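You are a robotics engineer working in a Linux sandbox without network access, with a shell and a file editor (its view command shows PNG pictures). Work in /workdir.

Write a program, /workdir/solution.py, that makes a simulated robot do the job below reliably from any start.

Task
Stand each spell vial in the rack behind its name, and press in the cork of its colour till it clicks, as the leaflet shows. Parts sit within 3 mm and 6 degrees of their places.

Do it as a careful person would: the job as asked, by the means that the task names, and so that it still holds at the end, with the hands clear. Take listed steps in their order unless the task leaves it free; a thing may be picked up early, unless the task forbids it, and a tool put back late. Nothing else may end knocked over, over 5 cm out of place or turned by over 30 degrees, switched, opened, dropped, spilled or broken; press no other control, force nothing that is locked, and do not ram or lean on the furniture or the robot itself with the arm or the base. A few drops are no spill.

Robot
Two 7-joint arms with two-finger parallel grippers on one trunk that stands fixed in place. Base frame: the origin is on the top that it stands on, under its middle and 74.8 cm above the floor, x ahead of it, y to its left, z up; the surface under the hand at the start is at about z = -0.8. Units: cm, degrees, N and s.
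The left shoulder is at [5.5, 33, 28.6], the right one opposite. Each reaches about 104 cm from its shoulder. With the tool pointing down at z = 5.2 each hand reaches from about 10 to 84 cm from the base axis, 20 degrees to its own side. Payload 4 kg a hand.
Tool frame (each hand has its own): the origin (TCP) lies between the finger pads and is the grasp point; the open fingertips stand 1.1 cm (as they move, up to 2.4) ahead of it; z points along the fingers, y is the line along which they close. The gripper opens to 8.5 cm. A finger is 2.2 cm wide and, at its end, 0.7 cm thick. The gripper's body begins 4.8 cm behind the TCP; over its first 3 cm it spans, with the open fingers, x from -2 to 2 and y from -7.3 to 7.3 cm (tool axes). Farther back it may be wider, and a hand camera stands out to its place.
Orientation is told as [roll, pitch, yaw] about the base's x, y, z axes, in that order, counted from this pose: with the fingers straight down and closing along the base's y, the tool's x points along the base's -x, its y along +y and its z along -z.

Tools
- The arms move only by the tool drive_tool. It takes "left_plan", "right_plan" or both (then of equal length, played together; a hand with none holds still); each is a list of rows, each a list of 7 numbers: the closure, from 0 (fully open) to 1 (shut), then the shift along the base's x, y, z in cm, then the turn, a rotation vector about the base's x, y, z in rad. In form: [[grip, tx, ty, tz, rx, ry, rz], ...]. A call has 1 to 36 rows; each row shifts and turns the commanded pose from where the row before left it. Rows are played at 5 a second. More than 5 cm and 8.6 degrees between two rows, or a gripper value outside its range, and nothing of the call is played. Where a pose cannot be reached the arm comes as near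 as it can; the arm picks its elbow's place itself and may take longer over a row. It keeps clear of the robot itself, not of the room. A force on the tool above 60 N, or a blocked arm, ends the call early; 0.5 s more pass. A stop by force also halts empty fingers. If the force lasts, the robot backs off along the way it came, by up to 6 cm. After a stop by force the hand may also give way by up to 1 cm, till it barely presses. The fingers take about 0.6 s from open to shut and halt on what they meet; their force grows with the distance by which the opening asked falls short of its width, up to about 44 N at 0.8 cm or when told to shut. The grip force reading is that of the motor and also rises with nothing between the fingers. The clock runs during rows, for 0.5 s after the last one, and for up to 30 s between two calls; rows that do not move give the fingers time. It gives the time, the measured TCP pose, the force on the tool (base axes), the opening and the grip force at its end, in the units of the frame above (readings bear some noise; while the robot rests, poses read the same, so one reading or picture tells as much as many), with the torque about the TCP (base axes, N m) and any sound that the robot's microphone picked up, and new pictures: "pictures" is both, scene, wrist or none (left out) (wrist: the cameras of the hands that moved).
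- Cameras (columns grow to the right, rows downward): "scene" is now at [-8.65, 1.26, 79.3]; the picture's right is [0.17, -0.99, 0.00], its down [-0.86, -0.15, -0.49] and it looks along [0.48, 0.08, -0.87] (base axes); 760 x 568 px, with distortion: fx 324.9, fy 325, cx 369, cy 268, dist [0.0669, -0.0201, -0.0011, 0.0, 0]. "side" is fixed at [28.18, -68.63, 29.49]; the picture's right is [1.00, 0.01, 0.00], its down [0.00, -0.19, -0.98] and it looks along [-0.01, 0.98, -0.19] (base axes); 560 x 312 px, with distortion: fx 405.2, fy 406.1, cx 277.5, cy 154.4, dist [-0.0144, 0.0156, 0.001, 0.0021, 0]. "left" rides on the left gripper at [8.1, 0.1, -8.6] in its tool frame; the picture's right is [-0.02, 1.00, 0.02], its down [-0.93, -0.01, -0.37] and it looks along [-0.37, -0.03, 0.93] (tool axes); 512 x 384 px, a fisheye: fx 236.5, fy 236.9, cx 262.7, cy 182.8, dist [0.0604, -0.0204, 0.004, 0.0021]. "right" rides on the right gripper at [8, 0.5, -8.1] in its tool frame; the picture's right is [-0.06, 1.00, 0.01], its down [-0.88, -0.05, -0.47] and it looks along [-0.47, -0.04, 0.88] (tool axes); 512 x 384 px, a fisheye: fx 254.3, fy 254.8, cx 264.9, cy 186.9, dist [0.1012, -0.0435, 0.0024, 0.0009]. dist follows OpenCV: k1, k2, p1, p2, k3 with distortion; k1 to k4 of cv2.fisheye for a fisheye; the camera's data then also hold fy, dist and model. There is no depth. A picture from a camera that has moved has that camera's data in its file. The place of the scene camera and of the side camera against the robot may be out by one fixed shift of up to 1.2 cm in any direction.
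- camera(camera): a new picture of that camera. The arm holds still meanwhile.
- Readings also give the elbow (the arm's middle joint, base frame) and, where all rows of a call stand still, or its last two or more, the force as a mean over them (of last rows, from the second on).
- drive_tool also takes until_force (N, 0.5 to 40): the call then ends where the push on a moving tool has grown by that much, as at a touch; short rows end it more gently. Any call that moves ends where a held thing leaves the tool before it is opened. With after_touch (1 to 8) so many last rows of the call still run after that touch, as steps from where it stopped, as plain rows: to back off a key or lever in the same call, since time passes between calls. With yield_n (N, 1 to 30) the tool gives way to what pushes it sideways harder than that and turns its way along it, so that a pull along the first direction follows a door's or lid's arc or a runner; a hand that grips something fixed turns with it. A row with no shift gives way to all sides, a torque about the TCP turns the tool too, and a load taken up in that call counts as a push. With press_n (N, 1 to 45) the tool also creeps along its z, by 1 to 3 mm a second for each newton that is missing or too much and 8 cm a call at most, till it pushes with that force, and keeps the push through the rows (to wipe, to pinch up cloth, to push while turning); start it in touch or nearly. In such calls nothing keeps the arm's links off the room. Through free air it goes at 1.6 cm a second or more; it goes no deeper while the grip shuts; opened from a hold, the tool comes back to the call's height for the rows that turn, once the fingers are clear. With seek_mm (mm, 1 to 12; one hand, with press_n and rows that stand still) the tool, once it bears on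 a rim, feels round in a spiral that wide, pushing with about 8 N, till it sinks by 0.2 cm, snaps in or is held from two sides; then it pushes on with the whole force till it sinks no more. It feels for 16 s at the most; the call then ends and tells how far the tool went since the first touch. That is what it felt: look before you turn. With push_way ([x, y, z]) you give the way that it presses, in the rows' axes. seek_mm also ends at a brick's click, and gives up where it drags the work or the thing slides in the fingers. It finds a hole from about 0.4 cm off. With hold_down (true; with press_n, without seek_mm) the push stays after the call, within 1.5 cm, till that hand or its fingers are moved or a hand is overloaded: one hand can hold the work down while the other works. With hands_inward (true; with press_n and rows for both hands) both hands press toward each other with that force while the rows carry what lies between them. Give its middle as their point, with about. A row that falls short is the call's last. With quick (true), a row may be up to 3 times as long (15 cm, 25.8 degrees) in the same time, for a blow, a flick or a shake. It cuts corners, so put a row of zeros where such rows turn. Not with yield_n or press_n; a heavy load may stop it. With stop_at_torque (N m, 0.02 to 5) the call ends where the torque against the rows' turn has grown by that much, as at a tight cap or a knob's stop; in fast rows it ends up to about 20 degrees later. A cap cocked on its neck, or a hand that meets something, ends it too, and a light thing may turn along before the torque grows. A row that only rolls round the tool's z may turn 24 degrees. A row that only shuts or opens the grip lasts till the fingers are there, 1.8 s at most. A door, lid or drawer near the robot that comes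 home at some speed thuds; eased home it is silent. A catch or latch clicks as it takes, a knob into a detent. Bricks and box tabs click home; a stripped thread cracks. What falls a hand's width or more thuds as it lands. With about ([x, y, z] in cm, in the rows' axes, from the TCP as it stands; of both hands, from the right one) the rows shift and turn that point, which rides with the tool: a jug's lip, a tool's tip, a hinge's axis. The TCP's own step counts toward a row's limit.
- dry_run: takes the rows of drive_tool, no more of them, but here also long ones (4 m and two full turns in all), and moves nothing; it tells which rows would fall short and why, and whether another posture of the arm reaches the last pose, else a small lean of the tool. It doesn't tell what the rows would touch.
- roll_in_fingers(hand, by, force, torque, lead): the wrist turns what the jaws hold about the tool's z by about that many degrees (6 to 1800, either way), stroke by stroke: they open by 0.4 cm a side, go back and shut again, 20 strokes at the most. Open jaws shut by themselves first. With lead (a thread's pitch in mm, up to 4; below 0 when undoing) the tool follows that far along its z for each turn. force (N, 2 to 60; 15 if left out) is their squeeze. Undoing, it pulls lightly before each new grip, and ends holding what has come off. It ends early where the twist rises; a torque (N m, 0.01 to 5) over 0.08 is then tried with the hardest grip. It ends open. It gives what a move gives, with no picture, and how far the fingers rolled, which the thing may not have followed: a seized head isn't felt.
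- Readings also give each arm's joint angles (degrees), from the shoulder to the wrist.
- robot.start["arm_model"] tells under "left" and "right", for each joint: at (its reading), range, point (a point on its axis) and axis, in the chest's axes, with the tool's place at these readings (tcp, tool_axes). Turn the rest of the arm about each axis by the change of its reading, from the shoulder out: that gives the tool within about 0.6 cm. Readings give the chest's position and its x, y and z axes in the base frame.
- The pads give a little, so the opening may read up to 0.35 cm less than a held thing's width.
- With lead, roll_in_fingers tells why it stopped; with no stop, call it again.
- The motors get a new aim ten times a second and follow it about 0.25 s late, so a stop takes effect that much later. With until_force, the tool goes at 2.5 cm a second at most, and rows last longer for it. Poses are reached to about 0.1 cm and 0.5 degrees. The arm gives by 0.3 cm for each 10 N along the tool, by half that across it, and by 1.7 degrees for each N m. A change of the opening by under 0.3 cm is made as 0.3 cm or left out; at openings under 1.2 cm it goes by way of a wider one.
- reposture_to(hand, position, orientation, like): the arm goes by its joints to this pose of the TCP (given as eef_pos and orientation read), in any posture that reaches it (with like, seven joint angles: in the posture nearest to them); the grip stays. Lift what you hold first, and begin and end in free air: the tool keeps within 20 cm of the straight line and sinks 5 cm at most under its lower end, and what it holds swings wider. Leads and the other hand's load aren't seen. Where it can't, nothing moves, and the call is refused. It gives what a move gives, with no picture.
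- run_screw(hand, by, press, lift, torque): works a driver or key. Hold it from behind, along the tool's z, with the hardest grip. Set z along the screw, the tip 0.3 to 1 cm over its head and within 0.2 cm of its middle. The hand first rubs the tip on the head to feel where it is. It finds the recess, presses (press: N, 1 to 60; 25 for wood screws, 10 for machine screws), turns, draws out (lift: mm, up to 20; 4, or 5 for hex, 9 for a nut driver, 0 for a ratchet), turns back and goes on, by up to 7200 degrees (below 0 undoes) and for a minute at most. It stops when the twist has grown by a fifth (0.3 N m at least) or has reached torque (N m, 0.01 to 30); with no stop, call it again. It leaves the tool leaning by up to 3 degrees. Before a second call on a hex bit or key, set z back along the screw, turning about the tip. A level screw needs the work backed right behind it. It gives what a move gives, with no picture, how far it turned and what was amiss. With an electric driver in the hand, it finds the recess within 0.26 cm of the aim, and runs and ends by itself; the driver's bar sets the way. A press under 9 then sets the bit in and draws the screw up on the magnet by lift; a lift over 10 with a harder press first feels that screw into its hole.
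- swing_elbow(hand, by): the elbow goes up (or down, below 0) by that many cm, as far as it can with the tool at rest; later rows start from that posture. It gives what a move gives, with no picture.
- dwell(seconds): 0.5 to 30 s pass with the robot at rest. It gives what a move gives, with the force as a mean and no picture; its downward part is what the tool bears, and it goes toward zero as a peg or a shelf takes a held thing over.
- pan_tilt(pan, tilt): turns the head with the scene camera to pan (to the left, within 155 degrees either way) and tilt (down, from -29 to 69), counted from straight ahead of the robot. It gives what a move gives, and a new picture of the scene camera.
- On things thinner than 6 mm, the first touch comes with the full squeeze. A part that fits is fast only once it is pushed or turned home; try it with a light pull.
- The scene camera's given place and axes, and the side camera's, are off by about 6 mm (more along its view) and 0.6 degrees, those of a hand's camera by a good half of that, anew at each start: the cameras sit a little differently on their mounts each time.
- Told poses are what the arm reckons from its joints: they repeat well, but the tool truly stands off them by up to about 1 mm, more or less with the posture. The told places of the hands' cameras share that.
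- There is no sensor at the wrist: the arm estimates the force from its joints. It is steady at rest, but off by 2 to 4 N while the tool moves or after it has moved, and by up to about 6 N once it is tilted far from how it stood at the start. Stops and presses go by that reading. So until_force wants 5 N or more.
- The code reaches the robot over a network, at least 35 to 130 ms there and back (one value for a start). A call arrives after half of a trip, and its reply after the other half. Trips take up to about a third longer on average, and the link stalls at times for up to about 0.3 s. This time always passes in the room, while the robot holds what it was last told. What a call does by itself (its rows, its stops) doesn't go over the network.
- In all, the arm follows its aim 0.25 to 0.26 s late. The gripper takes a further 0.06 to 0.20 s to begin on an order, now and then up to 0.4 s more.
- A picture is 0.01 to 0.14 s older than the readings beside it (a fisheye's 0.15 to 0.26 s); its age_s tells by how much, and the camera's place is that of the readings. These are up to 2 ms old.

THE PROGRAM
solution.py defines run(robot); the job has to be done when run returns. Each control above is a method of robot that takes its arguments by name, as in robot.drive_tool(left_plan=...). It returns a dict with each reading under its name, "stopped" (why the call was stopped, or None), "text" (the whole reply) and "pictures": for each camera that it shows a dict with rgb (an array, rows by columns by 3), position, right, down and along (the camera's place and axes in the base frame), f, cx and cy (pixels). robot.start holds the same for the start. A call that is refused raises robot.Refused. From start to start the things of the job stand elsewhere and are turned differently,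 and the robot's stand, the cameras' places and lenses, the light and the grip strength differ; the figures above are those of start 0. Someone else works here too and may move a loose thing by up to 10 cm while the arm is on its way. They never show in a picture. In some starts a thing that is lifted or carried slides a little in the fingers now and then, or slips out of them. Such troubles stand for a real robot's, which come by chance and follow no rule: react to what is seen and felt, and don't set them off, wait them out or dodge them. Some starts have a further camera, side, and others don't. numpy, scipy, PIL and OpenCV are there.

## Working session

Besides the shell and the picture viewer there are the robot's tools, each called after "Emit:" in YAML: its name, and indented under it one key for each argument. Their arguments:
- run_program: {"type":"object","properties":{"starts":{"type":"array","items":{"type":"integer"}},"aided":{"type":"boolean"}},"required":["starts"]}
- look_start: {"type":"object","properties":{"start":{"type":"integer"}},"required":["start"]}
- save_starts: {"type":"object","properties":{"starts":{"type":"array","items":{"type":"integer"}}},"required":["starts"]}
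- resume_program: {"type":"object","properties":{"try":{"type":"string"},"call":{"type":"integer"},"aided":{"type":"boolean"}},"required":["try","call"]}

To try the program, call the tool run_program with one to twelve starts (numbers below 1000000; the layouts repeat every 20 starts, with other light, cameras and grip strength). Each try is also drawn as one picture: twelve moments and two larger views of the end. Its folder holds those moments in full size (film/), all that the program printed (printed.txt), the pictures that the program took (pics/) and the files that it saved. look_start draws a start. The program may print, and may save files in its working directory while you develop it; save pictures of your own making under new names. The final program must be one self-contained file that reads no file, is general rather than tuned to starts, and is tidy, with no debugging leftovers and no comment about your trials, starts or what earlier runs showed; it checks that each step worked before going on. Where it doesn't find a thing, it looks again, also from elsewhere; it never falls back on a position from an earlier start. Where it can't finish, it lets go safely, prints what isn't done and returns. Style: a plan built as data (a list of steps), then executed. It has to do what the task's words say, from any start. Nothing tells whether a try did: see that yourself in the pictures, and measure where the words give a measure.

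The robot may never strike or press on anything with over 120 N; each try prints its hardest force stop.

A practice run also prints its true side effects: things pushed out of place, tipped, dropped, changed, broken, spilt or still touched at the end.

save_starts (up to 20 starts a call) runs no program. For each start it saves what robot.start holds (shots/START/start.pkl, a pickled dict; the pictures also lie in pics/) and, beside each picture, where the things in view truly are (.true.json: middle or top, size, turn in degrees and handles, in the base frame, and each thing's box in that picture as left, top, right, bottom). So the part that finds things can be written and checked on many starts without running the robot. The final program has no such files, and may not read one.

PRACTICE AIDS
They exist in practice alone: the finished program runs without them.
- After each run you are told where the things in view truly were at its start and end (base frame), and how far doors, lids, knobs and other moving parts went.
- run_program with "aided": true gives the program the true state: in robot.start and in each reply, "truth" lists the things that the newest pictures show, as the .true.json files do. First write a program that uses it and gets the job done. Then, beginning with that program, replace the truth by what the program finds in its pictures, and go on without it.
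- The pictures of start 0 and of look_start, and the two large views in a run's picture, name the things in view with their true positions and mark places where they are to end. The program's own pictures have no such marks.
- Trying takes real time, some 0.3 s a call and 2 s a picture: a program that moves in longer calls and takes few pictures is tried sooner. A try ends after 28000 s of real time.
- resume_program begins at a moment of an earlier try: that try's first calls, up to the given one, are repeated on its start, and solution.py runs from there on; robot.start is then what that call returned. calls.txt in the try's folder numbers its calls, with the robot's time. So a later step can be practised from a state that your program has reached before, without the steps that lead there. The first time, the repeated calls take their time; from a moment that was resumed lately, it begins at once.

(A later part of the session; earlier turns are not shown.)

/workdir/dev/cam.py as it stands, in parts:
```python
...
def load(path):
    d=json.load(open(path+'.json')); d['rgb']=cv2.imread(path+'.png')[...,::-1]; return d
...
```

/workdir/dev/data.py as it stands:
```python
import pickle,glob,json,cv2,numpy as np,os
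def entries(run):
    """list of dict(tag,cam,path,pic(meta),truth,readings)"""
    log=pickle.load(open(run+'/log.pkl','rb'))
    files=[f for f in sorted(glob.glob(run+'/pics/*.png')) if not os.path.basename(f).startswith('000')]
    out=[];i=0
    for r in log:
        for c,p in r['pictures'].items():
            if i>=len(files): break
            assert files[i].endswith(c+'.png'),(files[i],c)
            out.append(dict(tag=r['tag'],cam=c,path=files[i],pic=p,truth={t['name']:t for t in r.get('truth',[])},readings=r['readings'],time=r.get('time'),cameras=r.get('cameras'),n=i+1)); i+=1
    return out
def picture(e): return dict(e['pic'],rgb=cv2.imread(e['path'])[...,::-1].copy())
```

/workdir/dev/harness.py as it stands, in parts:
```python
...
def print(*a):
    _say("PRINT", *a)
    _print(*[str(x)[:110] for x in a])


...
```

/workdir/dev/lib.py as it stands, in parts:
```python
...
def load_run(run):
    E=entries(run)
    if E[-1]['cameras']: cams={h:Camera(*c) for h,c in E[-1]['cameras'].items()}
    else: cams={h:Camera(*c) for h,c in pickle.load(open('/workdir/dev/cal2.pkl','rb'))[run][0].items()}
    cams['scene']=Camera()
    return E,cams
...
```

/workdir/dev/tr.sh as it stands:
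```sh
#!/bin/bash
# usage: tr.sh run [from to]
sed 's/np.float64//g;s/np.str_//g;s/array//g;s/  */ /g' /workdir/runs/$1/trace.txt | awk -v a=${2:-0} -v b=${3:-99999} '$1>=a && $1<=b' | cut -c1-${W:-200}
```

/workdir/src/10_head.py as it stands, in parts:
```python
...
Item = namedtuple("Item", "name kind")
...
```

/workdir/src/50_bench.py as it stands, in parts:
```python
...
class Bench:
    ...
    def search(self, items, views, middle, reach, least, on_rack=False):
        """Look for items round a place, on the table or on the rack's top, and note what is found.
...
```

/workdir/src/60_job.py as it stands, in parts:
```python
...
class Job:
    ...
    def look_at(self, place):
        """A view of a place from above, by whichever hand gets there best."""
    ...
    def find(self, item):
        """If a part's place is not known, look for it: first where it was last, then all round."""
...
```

```bash
cd /workdir && cat > dev/ev.sh <<'E'
#!/bin/bash
# events of a run
/workdir/dev/tr.sh $1 ${2:-0} ${3:-99999} | grep "FAULT\|MOVED\|search.*((\|PRINT\|REFUSED\|blocked\|thud${G:+\\|$G}" | grep -v "grooved\|forced drop" | awk '{k=$2 $3 $4 $5; if(k!=p || $2!="PRINT") print; p=k}' | sed 's/fit\.//;s/Item(name=//;s/, kind=/ /;s/find.look_at.approach//;s/ yaw [-0-9.]*//;s/[()\x27]//g' | cut -c1-${C:-130}
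E
chmod +x dev/ev.sh; G=picked dev/ev.sh 013_start33 | grep -v thud
```

```text
 130.6 picked salt vial right [23.4 20.4 9.7] -8 0 gap 2.48 q [70. 46. -4. 78. 4. 56. 97.]
 133.7 FAULT drop salt vial [27.3 16.9 13.7]
 150.1 search salt vial 1.8s [25.4, 17. , 5. ], 0, 0, 1.02, err [ 0.05 -0.09 -0.02] tilt 0
 164.7 picked salt vial right [25.5 17.1 9.6] -8 0 gap 2.48 q [ 61. 44. -13. 84. 11. 53. 95.]
 190.7 picked ash vial right [ 37. -34.4 9.6] -40 0 gap 2.48 q [ -5. 21. -3. 129. 2. 30. 141.]
 195.4 FAULT drop ash vial [35.6 -3.9 16.8]
 211.8 search ash vial 1.6s [35.6, -3.9, 8.6], 0, 0, 1.05, err [ 0.09 0.01 -0.02] tilt 0
 228.5 picked ash vial right [35.6 -3.8 13.2] -8 0 gap 2.48 q [ 31. 28. -18. 107. 12. 46. 117.]
 253.6 picked sage vial right [22.9 31.3 9.6] -32 15 gap 2.48 q [ 61. 59. -18. 54. 1. 65. 77.]
 296.2 picked rose vial left [ 28.8 -30.1 9.7] -8 0 gap 2.48 q [ 70. 61. 0. 45. -0. 74. 118.]
 299.4 FAULT drop rose vial [ 30.6 -20.5 14.7]
 458.1 search rose vial 6.2s [ 28.9, -32. , 1.1], 90, -110, 0.75, err [-0. -0.09 -0.02] tilt 90
 492.5 picked rose vial left [ 28.8 -32. 5.7] 69 0 gap 2.48 q [ 68. 67. -10. 39. 9. 75. 37.]
 522.3 search rose vial 1.6s [16.5, 1.7, 1.1], 90, -29, 0.95, err [ 0.07 -0.07 -0.02] tilt 90
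 545.8 picked rose vial left [17.3 1.4 6. ] -29 35 gap 2.48 q [ 31. 56. -42. 98. 14. 66. 133.]
 624.0 search rose vial 1.4s [ 10.6, -10.5, 5. ], 0, 0, 0.94, err [-0.02 -0.05 -0.02] tilt 0
 639.3 picked rose vial left [ 10.6 -10.4 9.6] -16 0 gap 2.48 q [ 70. 34. -20. 105. 16. 43. 98.]
 664.3 picked lavender vial left [34.9 19.9 9.7] 16 0 gap 2.48 q [ 18. 22. -8. 128. 6. 30. 134.]
 691.9 picked marigold vial left [ 22.4 -26.2 9.6] -24 0 gap 2.48 q [ 64. 54. -24. 63. 21. 66. 117.]
 718.7 picked salt cork left [21.1 -6.2 6.2] -8 0 gap 2.56 q [ 54. 37. -21. 110. 21. 37. 100.]
 722.6 FAULT drop salt cork [24.1 -3.2 13.8]
 761.8 search salt cork 4.8s [26.3, -3.8, 0.5], 180, 0, 0.94, err [ 0.05 -0.02 0.03] tilt 180
 761.8 PRINT fit: no arm has a clear way there
 798.9 picked ash cork left [25. 1.4 6.2] -24 0 gap 2.6 q [ 29. 39. -43. 119. 43. 38. 103.]
 802.2 FAULT drop ash cork [32.7 3. 14.8]
 824.7 search ash cork 4.7s [27.6, 5.1, 0.5], 180, 0, 1.03, err [ 0.08 -0.01 0.03] tilt 180
 849.7 MOVED red cork [23.3, 9.6, 1.0] -> [28.3, 15.7, 1.0] tilt 1 f.pick.approach
 860.4 picked ash cork right [26.8 5.1 5.9] -8 -35 gap 2.56 q [ 97. 42. 17. 115. 46. 34. 47.]
 905.1 search ash cork 4.6s [13.4, 10.6, 1.1], 90, -30, 0.89, err [0.03 0.01 0.03] tilt 90
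 926.3 picked ash cork right [14.4 10.1 5.8] -27 48 gap 2.6 q [ 21. 60. -43. 108. -20. 34. 120.]
 956.2 search ash cork 4.8s [19.4, 1.9, 1.6], 0, 0, 0.98, err [0.01 0.06 0.03] tilt 0
 976.4 picked ash cork right [19.4 1.9 6.2] -16 0 gap 2.56 q [ 53. 34. -21. 118. 22. 32. 74.]
1031.1 picked sage cork left [ 21.7 -15.5 6.2] -8 0 gap 2.56 q [ 71. 43. -2. 92. 2. 45. 115.]
1034.7 FAULT drop sage cork [ 25.5 -11.1 12.7]
1055.7 search sage cork 4.7s [ 23.6, -11.8, 0.5], 180, 0, 0.92, err [ 0.03 -0.04 0.03] tilt 180
1077.1 picked sage cork left [ 22.8 -11.8 6. ] -8 -35 gap 2.56 q [103. 44. 17. 112. 50. 31. 53.]
1126.9 search sage cork 4.2s [13.4, 10.8, 1.1], 90, 158, 0.92, err [0.1 0.1 0.03] tilt 90
1149.0 picked sage cork right [12.6 11.1 5.8] -29 -35 gap 2.56 q [98. 51. -4. 88. 32. 68. 32.]
1180.8 search sage cork 4.6s [13.4, 7.7, 1.6], 0, 0, 0.8, err [ 0.09 -0.01 0.03] tilt 0
1198.9 picked sage cork right [13.4 7.7 6.2] -8 0 gap 2.56 q [ 80. 34. 2. 112. -2. 34. 94.]
1229.7 PRINT fit: the red cork is not where it was
1451.9 search rose cork 18.9s [28.3, 15.7, 1.6], 0, 0, 0.63, err [ 0.04 -0.03 0.03] tilt 0
1519.5 picked rose cork right [28.4 15.7 6.2] -8 0 gap 2.56 q [ 63. 46. -4. 86. 4. 48. 103.]
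1523.2 FAULT drop rose cork [31.7 0.4 14.8]
1642.7 search rose cork 10.9s [32.6, -0.1, 4.7], 90, -13, 0.89, err [ 0.02 -0.02 0.03] tilt 90
1642.7 PRINT fit: no arm has a clear way there
1682.7 picked lavender cork left [42.6 0. 6.2] 0 15 gap 2.6 q [ 32. 49. -9. 81. -3. 62. 143.]
1686.7 FAULT drop lavender cork [40.5 -2.3 13.8]
1934.9 search lavender cork 17.1s [40.1, -2.7, 0.5], 180, 0, 0.42, err [ 0.07 -0.08 0.03] tilt 180
1983.2 picked lavender cork left [40.5 -2.7 6. ] 0 15 gap 2.6 q [ 25. 52. -27. 81. 12. 62. 129.]
2013.6 search lavender cork 4.1s [16.3, 1.7, 0.5], 180, 0, 0.91, err [-0. -0.03 0.03] tilt 180
2036.3 picked lavender cork left [16.2 0.8 5.8] 88 -35 gap 2.6 q [79. 49. -1. 94. 9. 72. 7.]
2090.5 search lavender cork 4.8s [16.6, -7.6, 1.1], 90, 23, 0.95, err [-0.05 0.01 0.03] tilt 90
2111.5 picked lavender cork left [16.6 -7.6 5.8] 27 0 gap 2.6 q [ 77. 35. 2. 111. -2. 34. 80.]
2134.4 search lavender cork 4.4s [16.5, -7.9, 1.3], 65, 21, 1.02, err [-0.01 0.01 0.05] tilt 65
2155.9 picked lavender cork left [16.9 -7.8 6. ] -158 -15 gap 2.6 q [ 90. 41. 38. 112. -54. 51. -39.]
2162.6 PRINT fit: the left arm was stopped in row 22 left hand: the arm was blocked upper arm on something outside; the commanded 
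2198.8 search lavender cork 4.3s [16.4, 1.7, 1.6], 0, 0, 1.03, err [ 0.05 -0.06 0.03] tilt 0
2220.9 picked lavender cork left [16.3 1.9 6.2] 48 0 gap 2.56 q [ 66. 28. -8. 127. 9. 25. 51.]
2259.3 picked marigold cork left [ 40.2 -18.4 6.2] -8 0 gap 2.6 q [ 47. 57. -20. 65. 18. 61. 121.]
2263.0 FAULT drop marigold cork [ 39.3 -18.1 12.9]
2542.8 search marigold cork 18.9s [ 35.6, -17.5, 0.5], 180, 0, 0.47, err [ 0.24 -0.03 0.03] tilt 180
2591.6 picked marigold cork left [ 35.9 -17.6 5.9] -16 15 gap 2.6 q [ 45. 63. -24. 55. 11. 77. 133.]
2620.0 search marigold cork 4.9s [16.2, 1.7, 0.5], 180, 0, 0.88, err [-0.06 -0.12 0.03] tilt 180
2641.4 picked marigold cork left [16.6 1.1 5.8] 120 -35 gap 2.56 q [ 59. 50. -14. 93. 4. 72. -14.]
2692.4 search marigold cork 4.8s [16.5, -7.5, 1.1], 90, 28, 0.91, err [-0.05 -0.01 0.03] tilt 90
2711.9 PRINT fit: the yellow cork is askew in the fingers
2726.7 search marigold cork 4.8s [16.2, -7.2, 1.1], 90, 42, 0.91, err [0.03 0.01 0.03] tilt 90
2748.4 picked marigold cork left [17.2 -6.6 5.8] 36 48 gap 2.6 q [ 14. 57. -39. 116. -32. 30. 132.]
2781.8 search marigold cork 4.8s [16.4, -7.2, 1.6], 0, 0, 1.03, err [-0. 0.02 0.03] tilt 0
2800.3 picked marigold cork left [16.4 -7.2 6.2] 72 0 gap 2.56 q [ 80. 34. 7. 112. -7. 34. 39.]
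2832.5 PRINT fit: no arm has a clear way there
2867.6 PRINT Not done: the black cork is not in its place; the red cork is not in its place; the black cork has not clicked; the r
```

```bash
cd /workdir && dev/tr.sh 013_start33 2150 2200 | cut -c1-260; grep -n "216[0-9]\." runs/013_start33/calls.txt | cut -c1-200 | head -5; cd dev; python3 - <<'E'
from lib import *
E,c=load_run('../runs/013_start33')
for e in E:
    if e['tag'][1] and 'find' in e['tag'][0] and 'find' not in E[e['n']-2]['tag'][0]: print(e['n'],e['tag'][1][0][:4],e['tag'][1][1][0],end='; ')
print(); print({k:(v['centre'],v.get('size')) for e in E for k,v in e['truth'].items() if 'centre' in v and not k.endswith(('vial','cork'))})
print(E[0].keys())
E
```

```text
2153.1 confirm 202 lavender cork 0.72 err [ 0.03 -0.01 0.04] tilt 65
2155.9 picked lavender cork left [16.9 -7.8 6. ] -158 -15 gap 2.6 q [ 90. 41. 38. 112. -54. 51. -39.]
2157.5 swing_elbow fit.put_down.carry.approach.use ['left hand out of reach, approached as far as the arm can: row 1']
2162.6 drive_tool fit.put_down.carry.approach ['the left upper arm leant on something, up to 41 N', 'hardest press of base, trunk or arm so far: 34 N', 'stops so far: 1', 'stopped in row 22 (left hand
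2162.6 PRINT fit: the left arm was stopped in row 22 (left hand): the arm was blocked (upper arm on something outside); the commanded pose is now the measured one
2164.3 dwell recover ['the left upper arm leant on something, up to 7 N', 'hardest press of base, trunk or arm so far: 34 N', 'stops so far: 1']
2169.6 swing_elbow recover.put_down.carry.approach.use ['left hand out of reach, approached as far as the arm can: row 1', 'the left upper arm leant on something, up to 7 N', 'hardest press of base, t
2172.1 drive_tool recover.put_down.carry.approach ['hardest press of base, trunk or arm so far: 34 N', 'stops so far: 1']
2172.1 load 204 slide 0.00 err [-0.09 -0.05 0.06] tilt 3 gap 2.6
2176.4 drive_tool recover.put_down ['hardest press of base, trunk or arm so far: 34 N', 'stops so far: 1']
2176.4 touch True above end 0.86 [-2.9, 1.1, -0.3]
2177.9 drive_tool recover.put_down.let_go ['hardest press of base, trunk or arm so far: 34 N', 'stops so far: 1']
2179.5 drive_tool recover.put_down.let_go ['hardest press of base, trunk or arm so far: 34 N', 'stops so far: 1']
2180.6 drive_tool recover ['hardest press of base, trunk or arm so far: 34 N', 'stops so far: 1']
2181.6 drive_tool recover ['hardest press of base, trunk or arm so far: 34 N', 'stops so far: 1']
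2186.4 drive_tool fit.find.look_at.approach ['hardest press of base, trunk or arm so far: 34 N', 'stops so far: 1']
2189.9 drive_tool fit.find.look_at.approach ['hardest press of base, trunk or arm so far: 34 N', 'stops so far: 1']
2197.9 drive_tool fit.find.look_at.approach ['hardest press of base, trunk or arm so far: 34 N', 'stops so far: 1']
2198.8 drive_tool fit.find.look_at.approach ['hardest press of base, trunk or arm so far: 34 N', 'stops so far: 1']
2198.8 search lavender cork 4.3s (([16.4, 1.7, 1.6]), 0, 0, (1.03), 'err [ 0.05 -0.06 0.03] tilt 0')
625:625 2162.6 s drive_tool
626:626 2164.3 s dwell
627:627 2169.6 s swing_elbow
628:628 2169.7 s dry_run
15 salt v; 26 ash v; 42 rose v; 58 rose v; 65 rose v; 86 salt c; 92 ash c; 99 ash c; 106 ash c; 118 sage c; 125 sage c; 132 sage c; 142 rose c; 157 rose c; 168 lave c; 184 lave c; 191 lave c; 198 lave c; 206 lave c; 218 mari c; 234 mari c; 241 mari c; 246 mari c; 253 mari c; 
{'vial rack': ([32.2, -3.3, 1.6], [32.0, 8.5, 3.6]), 'leaflet': ([57.1, -6.9, 13.1], [42.0, 19.3, 26.5]), 'votive candle': ([28.7, -53.6, 1.6], [3.8, 3.8, 3.5]), 'candle cup': ([21.6, -51.8, 1.0], [4.7, 4.7, 2.4]), 'grooved post': ([20.6, -63.4, 6.2], [1.9, 1.9, 11.2]), 'drip dish': ([13.8, -56.6, 0.6], [5.6, 5.6, 1.6])}
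dict_keys(['tag', 'cam', 'path', 'pic', 'truth', 'readings', 'time', 'cameras', 'n'])
```

View /workdir/runs/013_start33/film.png

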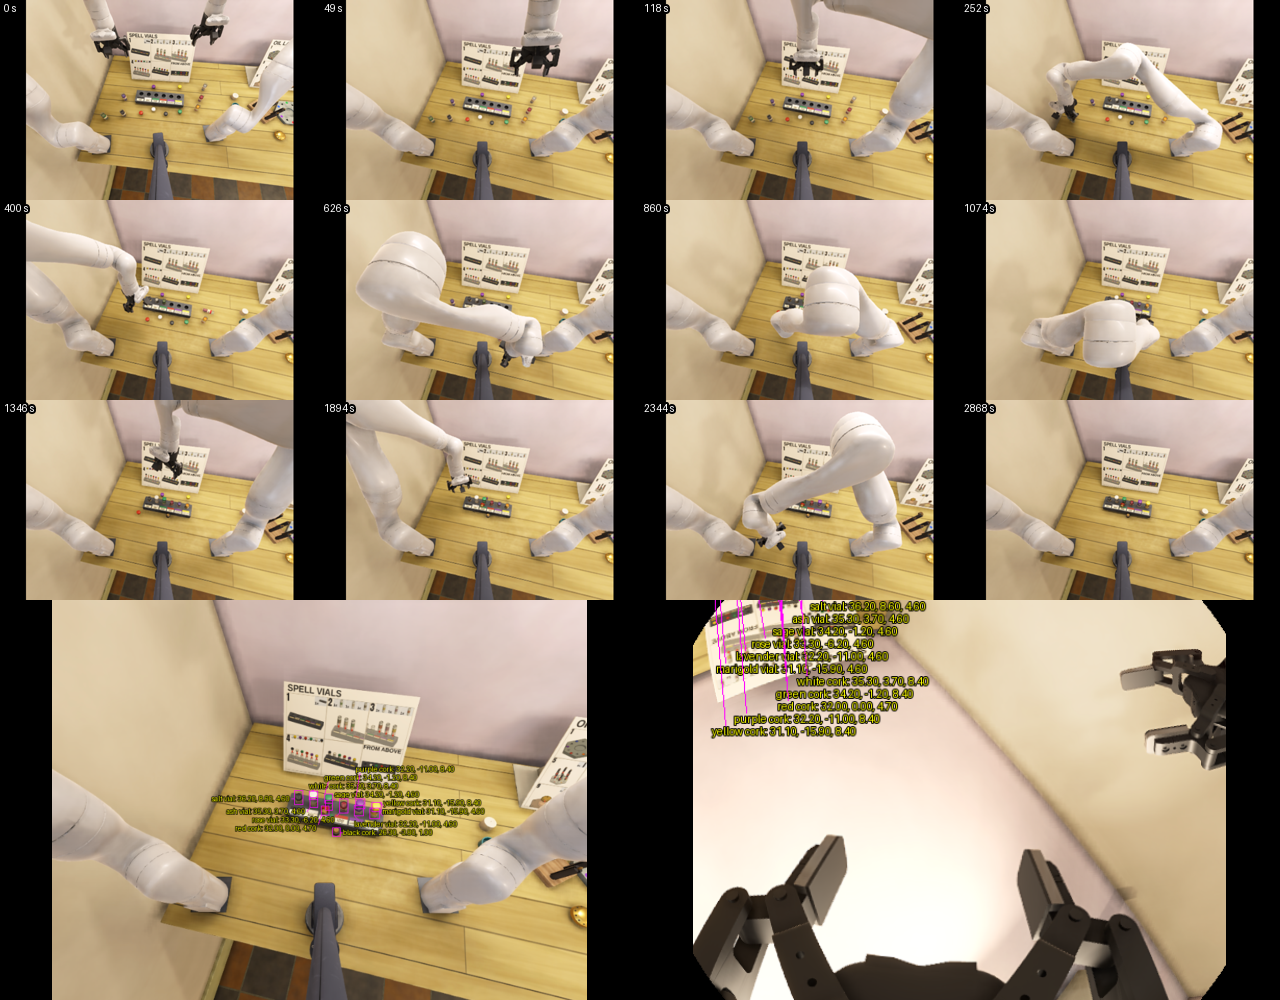

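```bash
cd /workdir && cp solution.py /tmp/sol_dev.py && cat > solution.py <<'E'
def run(robot):
    s = robot.start
    print({k: v for k, v in s.items() if k.startswith("left")})
    r = robot.dry_run(left_plan=[[1, 0, 0, 3, 0, 0, 0.3]])
    print({k: v for k, v in r.items() if k != "pictures"})
    for by in (3, 10, 30):
        r = robot.swing_elbow(hand="left", by=by)
        print(by, r["time"], r["left_elbow"], r["left_joint angles"], r["left_eef_pos"], r["text"].splitlines()[-4:])
E
cd dev; python3 - <<'E'
from lib import *
for run in sorted(glob.glob('../runs/0[01][9123]*')):
    try: L=pickle.load(open(run+'/log.pkl','rb'))
    except Exception: continue
    o=[]
    if not isinstance(L,list) or 'readings' not in L[0]: continue
    for h in('left','right'):
        el=np.array([e['readings'][h+'_elbow'] for e in L]); q=np.array([e['readings'][h+'_joint angles'] for e in L])
        o.append(f'{h} x>{el[:,0].min():.0f} |y|<{np.abs(el[:,1]).max():.0f} z>{el[:,2].min():.0f} q3 {q[:,2].min():.0f}..{q[:,2].max():.0f}')
    print(run[8:],*o)
E
```

```text
009_start0 left x>4 |y|<40 z>41 q3 -78..72 right x>-3 |y|<42 z>46 q3 -92..47
009_start4 left x>5 |y|<35 z>54 q3 -17..41 right x>2 |y|<33 z>51 q3 -44..23
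011_start23 left x>4 |y|<35 z>60 q3 -8..8 right x>1 |y|<33 z>40 q3 -35..58
011_start25 left x>-3 |y|<34 z>49 q3 -36..81 right x>5 |y|<35 z>52 q3 -22..22
011_start26 left x>3 |y|<34 z>54 q3 -25..61 right x>5 |y|<35 z>54 q3 -22..14
011_start28 left x>6 |y|<34 z>45 q3 -13..77 right x>1 |y|<51 z>25 q3 -93..42
011_start35 left x>6 |y|<34 z>48 q3 -30..34 right x>6 |y|<34 z>55 q3 -11..15
011_start56 left x>6 |y|<34 z>54 q3 -13..21 right x>6 |y|<34 z>49 q3 -10..30
012_start48 left x>6 |y|<34 z>46 q3 -38..76 right x>6 |y|<34 z>49 q3 -17..29
012_start9 left x>3 |y|<36 z>51 q3 -64..57 right x>-2 |y|<33 z>48 q3 -37..47
013_start33 left x>-6 |y|<34 z>43 q3 -79..64 right x>-1 |y|<35 z>42 q3 -59..44
```

Emit:
resume_program:
  try: "013_start33"
  call: 625
  aided: true

```text
start 33: the program ran to its end; ended at 2172 s after 4 calls; force stops 0; side effects: sv lavender cork is still touched; picture: runs/014_start33/film.png
truly, at the start (base frame, cm): salt vial middle [23.4, 20.4, 3.6], turned -68.0 degrees; ash vial middle [36.9, -34.4, 3.6], turned -130.0 degrees; sage vial middle [22.4, 31.6, 3.6], turned -155.0 degrees; rose vial middle [28.8, -30.1, 3.6], turned -75.0 degrees; lavender vial middle [34.8, 19.9, 3.6], turned -98.0 degrees; marigold vial middle [22.2, -26.2, 3.6], turned 83.0 degrees; black cork middle [21.0, -6.1, 1.0], turned -94.0 degrees; white cork middle [25.0, 1.4, 1.0], turned -1.0 degrees; green cork middle [21.6, -15.4, 1.0], turned -92.0 degrees; red cork middle [23.3, 9.6, 1.0], turned -130.0 degrees; purple cork middle [42.2, 0.0, 1.0], turned -112.0 degrees; yellow cork middle [40.3, -18.3, 1.0], turned 84.0 degrees; leaflet middle [57.1, -6.9, 13.1], turned -100.0 degrees; vial rack middle [32.2, -3.3, 1.6], turned -102.0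 degrees; votive candle middle [28.7, -53.6, 1.6], turned -80.0 degrees
truly, at the end (base frame, cm): salt vial middle [36.2, 8.6, 4.6], turned -78.0 degrees; ash vial middle [35.2, 3.7, 4.6], turned 166.0 degrees; sage vial middle [34.2, -1.2, 4.6], turned 176.0 degrees; rose vial middle [33.2, -6.2, 4.6], turned 67.0 degrees; lavender vial middle [32.2, -11.0, 4.6], turned -65.0 degrees; marigold vial middle [31.1, -15.9, 4.6], turned 155.0 degrees; black cork middle [26.3, -3.8, 1.0], turned -129.0 degrees; white cork middle [35.2, 3.7, 8.4], turned 3.0 degrees; green cork middle [34.2, -1.2, 8.4], turned 154.0 degrees; red cork middle [32.0, 0.0, 4.7], turned -110.0 degrees; purple cork middle [18.5, -1.2, 5.1], turned 91.0 degrees; yellow cork middle [40.3, -18.3, 1.0], turned 84.0 degrees; vial rack middle [32.2, -3.3, 1.6], turned -102.0 degrees; leaflet middle [57.1, -6.9, 13.1], turned -100.0 degrees
[0.8, 8.3]}, {'name': 'ash vial', 'centre': [35.2, 3.7, 4.6], 'size': [2.5, 2.5, 7.5], 'yaw': 166.0, 'tilt': 0, 'foot_top_z': [0.8, 8.3]}, {'name': 'sage vial', 'centre': [34.2, -1.2, 4.6], 'size': [2.5, 2.5, 7.5], 'yaw': 176.0, 'tilt': 0, 'foot_top_z': [0.8, 8.3]}, {'name': 'rose vial', 'centre': [33.2, -6.2, 4.6], 'size': [2.5, 2.5, 7.5], 'yaw': 67.0, 'tilt': 0, 'foot_top_z': [0.8, 8.3]}, {'name': 'lavender vial', 'centre': [32.2, -11.0, 4.6], 'size': [2.5, 2.5, 7.5], 'yaw': -65.0, 'tilt': 0, 'foot_top_z': [0.8, 8.3]}, {'name': 'marigold vial', 'centre': [31.1, -15.9, 4.6], 'size': [2.5, 2.5, 7.5], 'yaw': 155.0, 'tilt': 0, 'foot_top_z': [0.8, 8.3]}, {'name': 'black cork', 'centre': [26.3, -3.8, 1.0], 'size': [2.6, 2.6, 2.4], 'yaw': -129.0, 'tilt': 180, 'foot_top_z': [-0.2, 2.2]}, {'name': 'white cork', 'centre': [35.2, 3.7, 8.4], 'size': [2.6, 2.6, 2.4], 'yaw':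 3.0, 'tilt': 0, 'foot_top_z': [7.2, 9.6]}, {'name': 'green cork', 'centre': [34.2, -1.2, 8.4], 'size': [2.6, 2.6, 2.4], 'yaw': 154.0, 'tilt': 0, 'foot_top_z': [7.2, 9.6]}, {'name': 'red cork', 'centre': [32.0, 0.0, 4.7], 'size': [2.6, 2.6, 2.4], 'yaw': -110.0, 'tilt': 90, 'foot_top_z': [3.0, 6.4]}, {'name': 'purple cork', 'centre': [18.5, -1.2, 5.1], 'size': [2.6, 2.6, 2.4], 'yaw': 91.0, 'tilt': 13, 'foot_top_z': [3.5, 6.7]}, {'name': 'yellow cork', 'centre': [40.3, -18.3, 1.0], 'size': [2.6, 2.6, 2.4], 'yaw': 84.0, 'tilt': 0, 'foot_top_z': [-0.2, 2.2]}, {'name': 'vial rack', 'centre': [32.2, -3.3, 1.6], 'size': [32.0, 8.5, 3.6], 'yaw': -102.0, 'tilt': 0, 'foot_top_z': [-0.2, 3.4]}, {'name': 'leaflet', 'centre': [57.1, -6.9, 13.1], 'size': [42.0, 19.3, 26.5], 'yaw': -100.0, 'tilt': 0, 'foot_top_z': [-0.2, 26.3]}]}
3 2167.9 [37.28, 32.2, 56.8] [2.9, 48.6, -48.7, 135.8, -55.3, 3.8, 139.4] [18.86, -0.5, 6.94] ['chest axes: [[1.0, 0.0, 0.0], [0.0, 1.0, 0.0], [0.0, 0.0, 1.0]]', 'head pan, tilt: [0.0, 62.0]', 'hardest press of base, trunk or arm so far: 34 N', 'stops so far: 1']
10 2170.6 [27.0, 19.59, 62.5] [33.7, 36.3, -4.5, 136.9, -86.4, 35.0, 169.5] [18.84, -0.5, 6.95] ['chest axes: [[1.0, 0.0, 0.0], [0.0, 1.0, 0.0], [0.0, 0.0, 1.0]]', 'head pan, tilt: [0.0, 62.0]', 'hardest press of base, trunk or arm so far: 34 N', 'stops so far: 1']
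30 2171.6 [27.0, 19.71, 62.51] [33.7, 36.3, -4.6, 136.9, -86.4, 35.0, 169.5] [18.84, -0.49, 6.93] ['chest axes: [[1.0, 0.0, 0.0], [0.0, 1.0, 0.0], [0.0, 0.0, 1.0]]', 'head pan, tilt: [0.0, 62.0]', 'hardest press of base, trunk or arm so far: 34 N', 'stops so far: 1']
```

```bash
cd /workdir && ls && wc -l src/*.py && cat src/10_head.py src/20_camera.py
```

```text
dev
old
pics
runs
shots
solution.py
src
start0
  185 src/10_head.py
  229 src/20_camera.py
  170 src/30_parts.py
  321 src/40_motion.py
  313 src/50_bench.py
  341 src/60_job.py
 1559 total
"""Stand six spell vials in their rack and press in their corks. Units: cm, degrees, N."""
import copy
import functools
import itertools
from collections import defaultdict, namedtuple
from contextlib import suppress
from dataclasses import dataclass, field, replace

import cv2
import numpy as np
from scipy.optimize import least_squares, linear_sum_assignment
from scipy.spatial import Delaunay, KDTree
from scipy.spatial.transform import Rotation

# ---------------------------------------------------------------- the kit

COLOUR_OF = {"salt": "black", "ash": "white", "sage": "green",
             "rose": "red", "lavender": "purple", "marigold": "yellow"}
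NAMES = list(COLOUR_OF)

Item = namedtuple("Item", "name kind")
VIALS, CORKS = ([Item(name, kind) for name in NAMES] for kind in ("vial", "cork"))

# Heights count from a part's foot. Its core is the middle of its coloured band or cap.
HEIGHT = {"vial": 7.5, "cork": 2.4}
CORE = {"vial": 5.2, "cork": 1.75}
RADIUS = {"vial": 1.25, "cork": 1.3}
SINK = {"vial": 2.6, "cork": 1.1}
# The leans from upright at which a part can rest, each with the height of its core.
RESTS = {"vial": {0: 5.2, 90: 1.25}, "cork": {0: 1.75, 65: 1.45, 90: 1.3, 180: 0.65}}

# The rack's frame lies in the middle of its top: u along the holes, v from the names to the holes.
RACK_HALF, RACK_HEIGHT = (16.0, 4.25), 3.6
HOLE_U, HOLE_V, HOLE_RADIUS = np.arange(-12.5, 13, 5), 1.6, 1.3
LABEL_HALF, NAME_V, PATCH_V = 2.2, (-3.7, -2.1), (-2.0, -0.9)
LEAFLET_HALF, LEAFLET_SLOPE, LEAFLET_LEAN, LEAFLET_DEPTH = 21.0, 29.7, 28.0, 19.0


class Trouble(Exception):
    """A step did not go as planned."""


class DeadEnd(Trouble):
    """Trying the step again at once would not help."""


def title(item):
    return f"the {item.name if item.kind == 'vial' else COLOUR_OF[item.name]} {item.kind}"


# ---------------------------------------------------------------- geometry

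UP, LEVEL = np.eye(3)[2], np.eye(3)[:2]


def wrap(angle):
    return (angle + 180.0) % 360.0 - 180.0


def heading(yaw):
    return np.array([np.cos(np.radians(yaw)), np.sin(np.radians(yaw)), 0.0])


def bearing(vector):
    return float(np.degrees(np.arctan2(vector[1], vector[0])))


def unit(vectors):
    return vectors / (np.linalg.norm(vectors, axis=-1, keepdims=True) + 1e-12)


def angle_between(a, b):
    return float(np.degrees(np.arccos(np.clip(unit(a) @ unit(b), -1, 1))))


def apart(a, b):
    """Distance as seen from above."""
    return np.linalg.norm(a[..., :2] - b[..., :2], axis=-1)


def spread(reach, step):
    """Even steps from about -reach to reach."""
    return step * np.arange(-round(reach / step), round(reach / step) + 1)


def spheres_at(centres, radius):
    """Rows of x, y, z and radius."""
    centres = np.reshape(centres, (-1, 3))
    return np.c_[centres, np.full(len(centres), radius)]


def by_cost(options):
    """Options (cost, ...) that are possible, the cheapest first."""
    return sorted((option for option in options if option[0] < np.inf), key=lambda option: option[0])


@dataclass
class Frame:
    """A level frame: u points along its yaw, v to the left of that."""
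    origin: np.ndarray
    yaw: float

    def at(self, u, v, w=0.0):
        u, v, w = (np.asarray(a, float)[..., None] for a in (u, v, w))
        return self.origin + u * heading(self.yaw) + v * heading(self.yaw + 90) + w * UP

    def local(self, points):
        offset = points - self.origin
        return offset @ heading(self.yaw), offset @ heading(self.yaw + 90)


@dataclass
class Part:
    """Where a vial or a cork is: its core, and its axis from foot to top."""
    kind: str
    core: np.ndarray
    axis: np.ndarray = field(default_factory=UP.copy)

    def at(self, height):
        return self.core + (np.asarray(height, float)[..., None] - CORE[self.kind]) * self.axis

    @property
    def lean(self):
        """The nearest of the leans at which it can rest."""
        return min(RESTS[self.kind], key=lambda lean: abs(lean - angle_between(self.axis, UP)))

    @property
    def lies(self):
        return 0 < self.lean < 180

    @property
    def ground(self):
        """The height of what it would rest on."""
        return self.core[2] - RESTS[self.kind][self.lean]

    def spheres(self):
        """A row of spheres along the axis, and small ones round the rim."""
        height, radius = HEIGHT[self.kind], RADIUS[self.kind]
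        across = np.linalg.svd(self.axis[None])[2][1:]
        ring = np.array([heading(yaw)[:2] for yaw in range(0, 360, 45)]) @ across
        return np.vstack([spheres_at(self.at(np.linspace(0.6, height - radius, int(height))), radius + 0.05),
                          spheres_at(self.at(height - 0.35) + (radius - 0.3) * ring, 0.4)])


@dataclass
class Pose:
    """A pose of the TCP: tilted about the line along which the fingers close, then turned."""
    pos: np.ndarray
    yaw: float
    tilt: float = 0.0
    roll: float = 0.0

    @property
    def turn(self):
        return Rotation.from_euler("xyz", [self.roll, self.tilt, self.yaw], degrees=True)

    @property
    def axes(self):
        """The tool's x, y and z as columns."""
        angles = np.radians([self.roll, self.tilt, self.yaw])
        (cr, cp, cy), (sr, sp, sy) = np.cos(angles), np.sin(angles)
        return np.array([[-cy * cp, cy * sp * sr - sy * cr, -cy * sp * cr - sy * sr],
                         [-sy * cp, sy * sp * sr + cy * cr, cy * sr - sy * sp * cr],
                         [sp, cp * sr, -cp * cr]])

    def shifted(self, shift):
        return replace(self, pos=self.pos + shift)

    def raised(self, height):
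        return self.shifted(height * UP)

    def backed(self, distance):
        return self.shifted(-distance * self.axes[:, 2])

    def to_base(self, part):
        return Part(part.kind, self.pos + self.axes @ part.core, self.axes @ part.axis)

    def to_tool(self, part):
        return Part(part.kind, (part.core - self.pos) @ self.axes, part.axis @ self.axes)

    def bringing(self, load, place):
        """The same turn of the hand, with the core of its load at a place."""
        return self.shifted(place - self.to_base(load).core)


# ---------------------------------------------------------------- pictures

PLAIN_STEP = 0.3        # a step in tone that is plain to see


@dataclass
class Camera:
    """How a camera differs from its data: shift and turn on its mount, and gains against its cast."""
    mount: np.ndarray = field(default_factory=lambda: np.zeros(6))
    gains: np.ndarray = field(default_factory=lambda: np.ones(3, np.float32))


class View:
    """A picture, and where points of the room show in it."""

    def __init__(self, picture, camera):
        self.camera, self.raw = camera, np.array(picture["rgb"], np.float32)
        self.grey = cv2.GaussianBlur(self.raw.mean(2), (0, 0), 0.6)
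        self.told_place = np.array(picture["position"], float)
        self.told_turn = Rotation.from_matrix(
            np.transpose([picture["right"], picture["down"], picture["along"]]))
        self.focal = np.array([picture["f"], picture["fy"]])
        self.centre = np.array([picture["cx"], picture["cy"]])
        self.dist, self.fisheye = np.array(picture["dist"]), picture["model"] == "fisheye"
        lit = cv2.convexHull(cv2.findNonZero(np.uint8(cv2.blur(self.grey, (5, 5)) > 30)))
        self.clear = cv2.erode(cv2.fillConvexPoly(0 * self.grey, lit, 1), np.ones((9, 9)))
        self.remount()

    def remount(self):
        shift, turn = np.split(self.camera.mount, 2)
        self.place = self.told_place + self.told_turn.apply(shift)
        self.axes = (self.told_turn * Rotation.from_rotvec(turn, degrees=True)).as_matrix()

    def project(self, points):
        x, y, z = np.moveaxis((points - self.place) @ self.axes, -1, 0)
        k = self.dist
        if self.fisheye:
            radius = np.hypot(x, y) + 1e-9
            angle = np.minimum(np.arctan2(radius, z), 1.45)
            gain = angle * np.polyval([*k[::-1], 1], angle ** 2) / radius
            return np.stack([x * gain, y * gain], -1) * self.focal + self.centre
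        z = np.maximum(z, 0.6 * np.hypot(x, y))
        x, y = x / z, y / z
        square = x * x + y * y
        gain = np.polyval([k[4], k[1], k[0], 1], square) + 2 * (k[2] * y + k[3] * x)
        bent = np.stack([x * gain + k[3] * square, y * gain + k[2] * square], -1)
        return bent * self.focal + self.centre

    def scale(self, points):
        """Pixels for each cm."""
        return self.focal[0] / np.linalg.norm(points - self.place, axis=-1)

    def hide(self, corners):
        """Mark what lies behind a convex body as not shown."""
        cv2.fillConvexPoly(self.clear, cv2.convexHull(np.int32(self.project(corners))), 0)

    def without(self, spheres):
        """The same view, less the parts where bodies made of spheres show."""
        view, centres = copy.copy(self), spheres[:, :3]
        view.clear = self.clear.copy()
        for pixel, radius in zip(self.project(centres), 1.1 * spheres[:, 3] * self.scale(centres)):
            cv2.circle(view.clear, tuple(map(int, pixel)), int(radius) + 1, 0, -1)
        return view

    def shows(self, points):
        return read(self.clear, self.project(points))

    def colours(self, points):
        return read(self.raw, self.project(points)) * self.camera.gains

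    def oddness(self):
        """How much each pixel stands out from its wider surroundings."""
        ground = np.float32(cv2.medianBlur(np.uint8(self.raw), 81))
        return cv2.GaussianBlur(contrast(self.raw, ground), (0, 0), 2.5)


def read(image, pixels):
    """An image's values at any array of pixel places; zero outside it."""
    flat = pixels.reshape(-1, 2).astype(np.float32)
    sheet = np.pad(flat, ((0, 1024 - len(flat) % 1024), (0, 0))).reshape(-1, 1024, 2)
    values = cv2.remap(image, sheet, None, cv2.INTER_LINEAR).reshape(-1, *image.shape[2:])
    return values[:len(flat)].reshape(pixels.shape[:-1] + image.shape[2:])


def tone(colours):
    return np.log(colours + 20)


def contrast(a, b, plain_step=PLAIN_STEP):
    """How clearly two colours differ, from 0 to 1."""
    square = ((tone(a) - tone(b)) ** 2).sum(-1)
    return square / (square + plain_step ** 2)


def find_edges(view, points, tangents, reach):
    """Look within a reach of model edges for steps from dark (right) to bright (left).

    Gives which were found, and for these the pixel places and the normals.
    """
    pixels = view.project(points)
    normals = unit(view.project(points + 0.01 * tangents) - pixels)[:, ::-1] * [1, -1]
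    span = np.maximum(reach * view.scale(points), 2.0)
    offsets = np.linspace(-1, 1, 41)[:, None] * (span[:, None] * normals)[:, None]
    places = pixels[:, None] + offsets
    bright, dark = (read(view.grey, places + side * normals[:, None]) for side in (1, -1))
    steps = bright - dark
    best, rows = steps.argmax(1), np.arange(len(points))
    strong = steps[rows, best] > 6 + 0.1 * dark[rows, best]
    found = strong & (best > 0) & (best < 40) & (read(view.clear, places).min(1) > 0.99)
    close = np.linalg.norm(offsets - offsets[rows, best, None], axis=2) < 1.5
    weights = np.maximum(steps - 0.7 * steps[rows, best, None], 0) * close + 1e-9
    peaks = (places * weights[..., None]).sum(1) / weights.sum(1)[:, None]
    return found, peaks[found], normals[found]


# ---------------------------------------------------------------- the rack and the leaflet


def rack_edges():
    """The edges on the rack's top as rows of u, v and the way along them, the brighter side left."""
    edges = []
    for u in HOLE_U:
        for cos, sin, _ in map(heading, range(0, 360, 20)):
            edges.append((u + HOLE_RADIUS * cos, HOLE_V + HOLE_RADIUS * sin, sin, -cos))
        for along in u + np.linspace(-1.7, 1.7, 5):
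            edges += [(along, NAME_V[0], 1, 0), (along, PATCH_V[1], -1, 0)]
        for v in np.linspace(NAME_V[0] + 0.3, NAME_V[1] - 0.25, 4):
            edges += [(u + LABEL_HALF, v, 0, 1), (u - LABEL_HALF, v, 0, -1)]
    return np.array(edges)


def rack_sketch(u, v):
    """How bright the rack and the table round it are, seen from above."""
    off = np.abs(u[..., None] - HOLE_U).min(-1)
    sketch = np.where((np.abs(u) < RACK_HALF[0]) & (np.abs(v) < RACK_HALF[1]), 0.3, 0.55)
    sketch[np.hypot(off, v - HOLE_V) < HOLE_RADIUS] = 0.1
    sketch[(off < LABEL_HALF) & (NAME_V[0] < v) & (v < PATCH_V[1])] = 0.5
    sketch[(off < LABEL_HALF) & (NAME_V[0] < v) & (v < NAME_V[1])] = 0.85
    return cv2.GaussianBlur(np.float32(sketch), (0, 0), 0.7)


def spot_rack(view, near, reach, turns, cell=0.25):
    """The best match (score, frame) of the rack's sketch within a reach of a frame."""
    def grid(margin):
        return np.meshgrid(spread(17 + margin, cell), spread(4 + margin, cell))

    def crisp(image):
        """Brings out what repeats from hole to hole."""
        return image - 0.7 * cv2.blur(image, (round(5 / cell), 1))

    sketch, area, best = crisp(rack_sketch(*grid(0))), grid(reach), (0.0, near)
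    grey = (view.grey - np.median(view.grey)) * view.clear
    for turn in turns:
        frame = Frame(near.origin, near.yaw + turn)
        from_above = crisp(read(grey, view.project(frame.at(*area))))
        from_above[:, ::2] += 3     # keeps the correlation defined where the picture is blank
        scores = cv2.matchTemplate(from_above, sketch, cv2.TM_CCOEFF_NORMED)
        _, score, _, corner = cv2.minMaxLoc(scores)
        if score > best[0]:
            best = score, Frame(frame.at(*(cell * np.array(corner) - reach)), frame.yaw)
    return best


def fit_rack(views, rack, reaches, cameras=()):
    """Fit the rack's edges; with cameras, also its height and how they sit on their mounts.

    Gives the rack's frame and, for each view, the count of edges that agree.
    """
    def unpack(values):
        for camera, mount in zip(cameras, values[5:].reshape(-1, 6)):
            camera.mount = mount.copy()
        for view in views:
            view.remount()
        return Frame(rack.origin + values[:3] * [1, 1, bool(cameras)], rack.yaw + values[3])

    def misses(values):
        points, bleed = unpack(values).at(*edges[:2]), values[4]
        return [((view.project(points[found]) - pixels) * normals).sum(1) - bleed
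                for view, (found, pixels, normals) in zip(views, seen)]

    edges, values = rack_edges().T, np.concatenate([np.zeros(5)] + [c.mount for c in cameras])
    for reach in reaches:
        frame = unpack(values)
        seen = [find_edges(view, frame.at(*edges[:2]), frame.at(*edges[2:]) - frame.origin, reach)
                for view in views]
        values = least_squares(lambda guess: np.concatenate(misses(guess) + [0.3 * guess]), values,
                               loss="cauchy", f_scale=2.5 * reach, max_nfev=30).x
    return unpack(values), [int((np.abs(miss) < 0.8).sum()) for miss in misses(values)]


def rack_spheres(rack):
    top = rack.at(*np.meshgrid(np.linspace(-15.5, 15.5, 32), np.linspace(-3.75, 3.75, 7)), -0.55)
    sides = rack.at(*np.meshgrid(np.linspace(-14.5, 14.5, 20), [-2.7, 0, 2.7]), -2.2)
    return np.vstack([spheres_at(top, 0.7), spheres_at(sides, 1.6)])


def leaflet_points(leaflet, across, along):
    """Points on the leaflet's face, whose frame lies in the middle of its lower edge."""
    lean = np.radians(LEAFLET_LEAN)
    return leaflet.at(across, along * np.sin(lean), along * np.cos(lean))


def leaflet_spheres(leaflet):
    grid = np.meshgrid(np.linspace(-LEAFLET_HALF, LEAFLET_HALF, 22), np.linspace(0, LEAFLET_SLOPE, 15))
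    return spheres_at(leaflet_points(leaflet, *grid), 1.2)


def spot_leaflet(views, near, reach, turns, cell):
    """The best match (score, frame) of the leaflet's white border within a reach of a frame."""
    def border(inset):
        across, along = np.linspace(-19, 19, 14), np.linspace(2, LEAFLET_SLOPE - 2, 10)
        return np.transpose([*itertools.product(across, (inset, LEAFLET_SLOPE - inset)),
                             *itertools.product((inset - LEAFLET_HALF, LEAFLET_HALF - inset), along)])

    origins = near.at(*np.meshgrid(spread(reach, cell), spread(reach, cell))).reshape(-1, 1, 3)
    best = 0.0, near
    for turn in turns:
        frames, scores = Frame(origins, near.yaw + turn), 0
        inside, outside = (leaflet_points(frames, *border(inset)) for inset in (0.5, -0.6))
        for view in views:
            step = view.colours(inside).min(-1) - view.colours(outside).min(-1)
            votes = np.tanh(step / 50) * view.shows(inside) * view.shows(outside)
            scores = scores + votes.mean(1) / len(views)
        if scores.max() > best[0]:
            best = scores.max(), Frame(origins[scores.argmax(), 0], frames.yaw)
    return best
```

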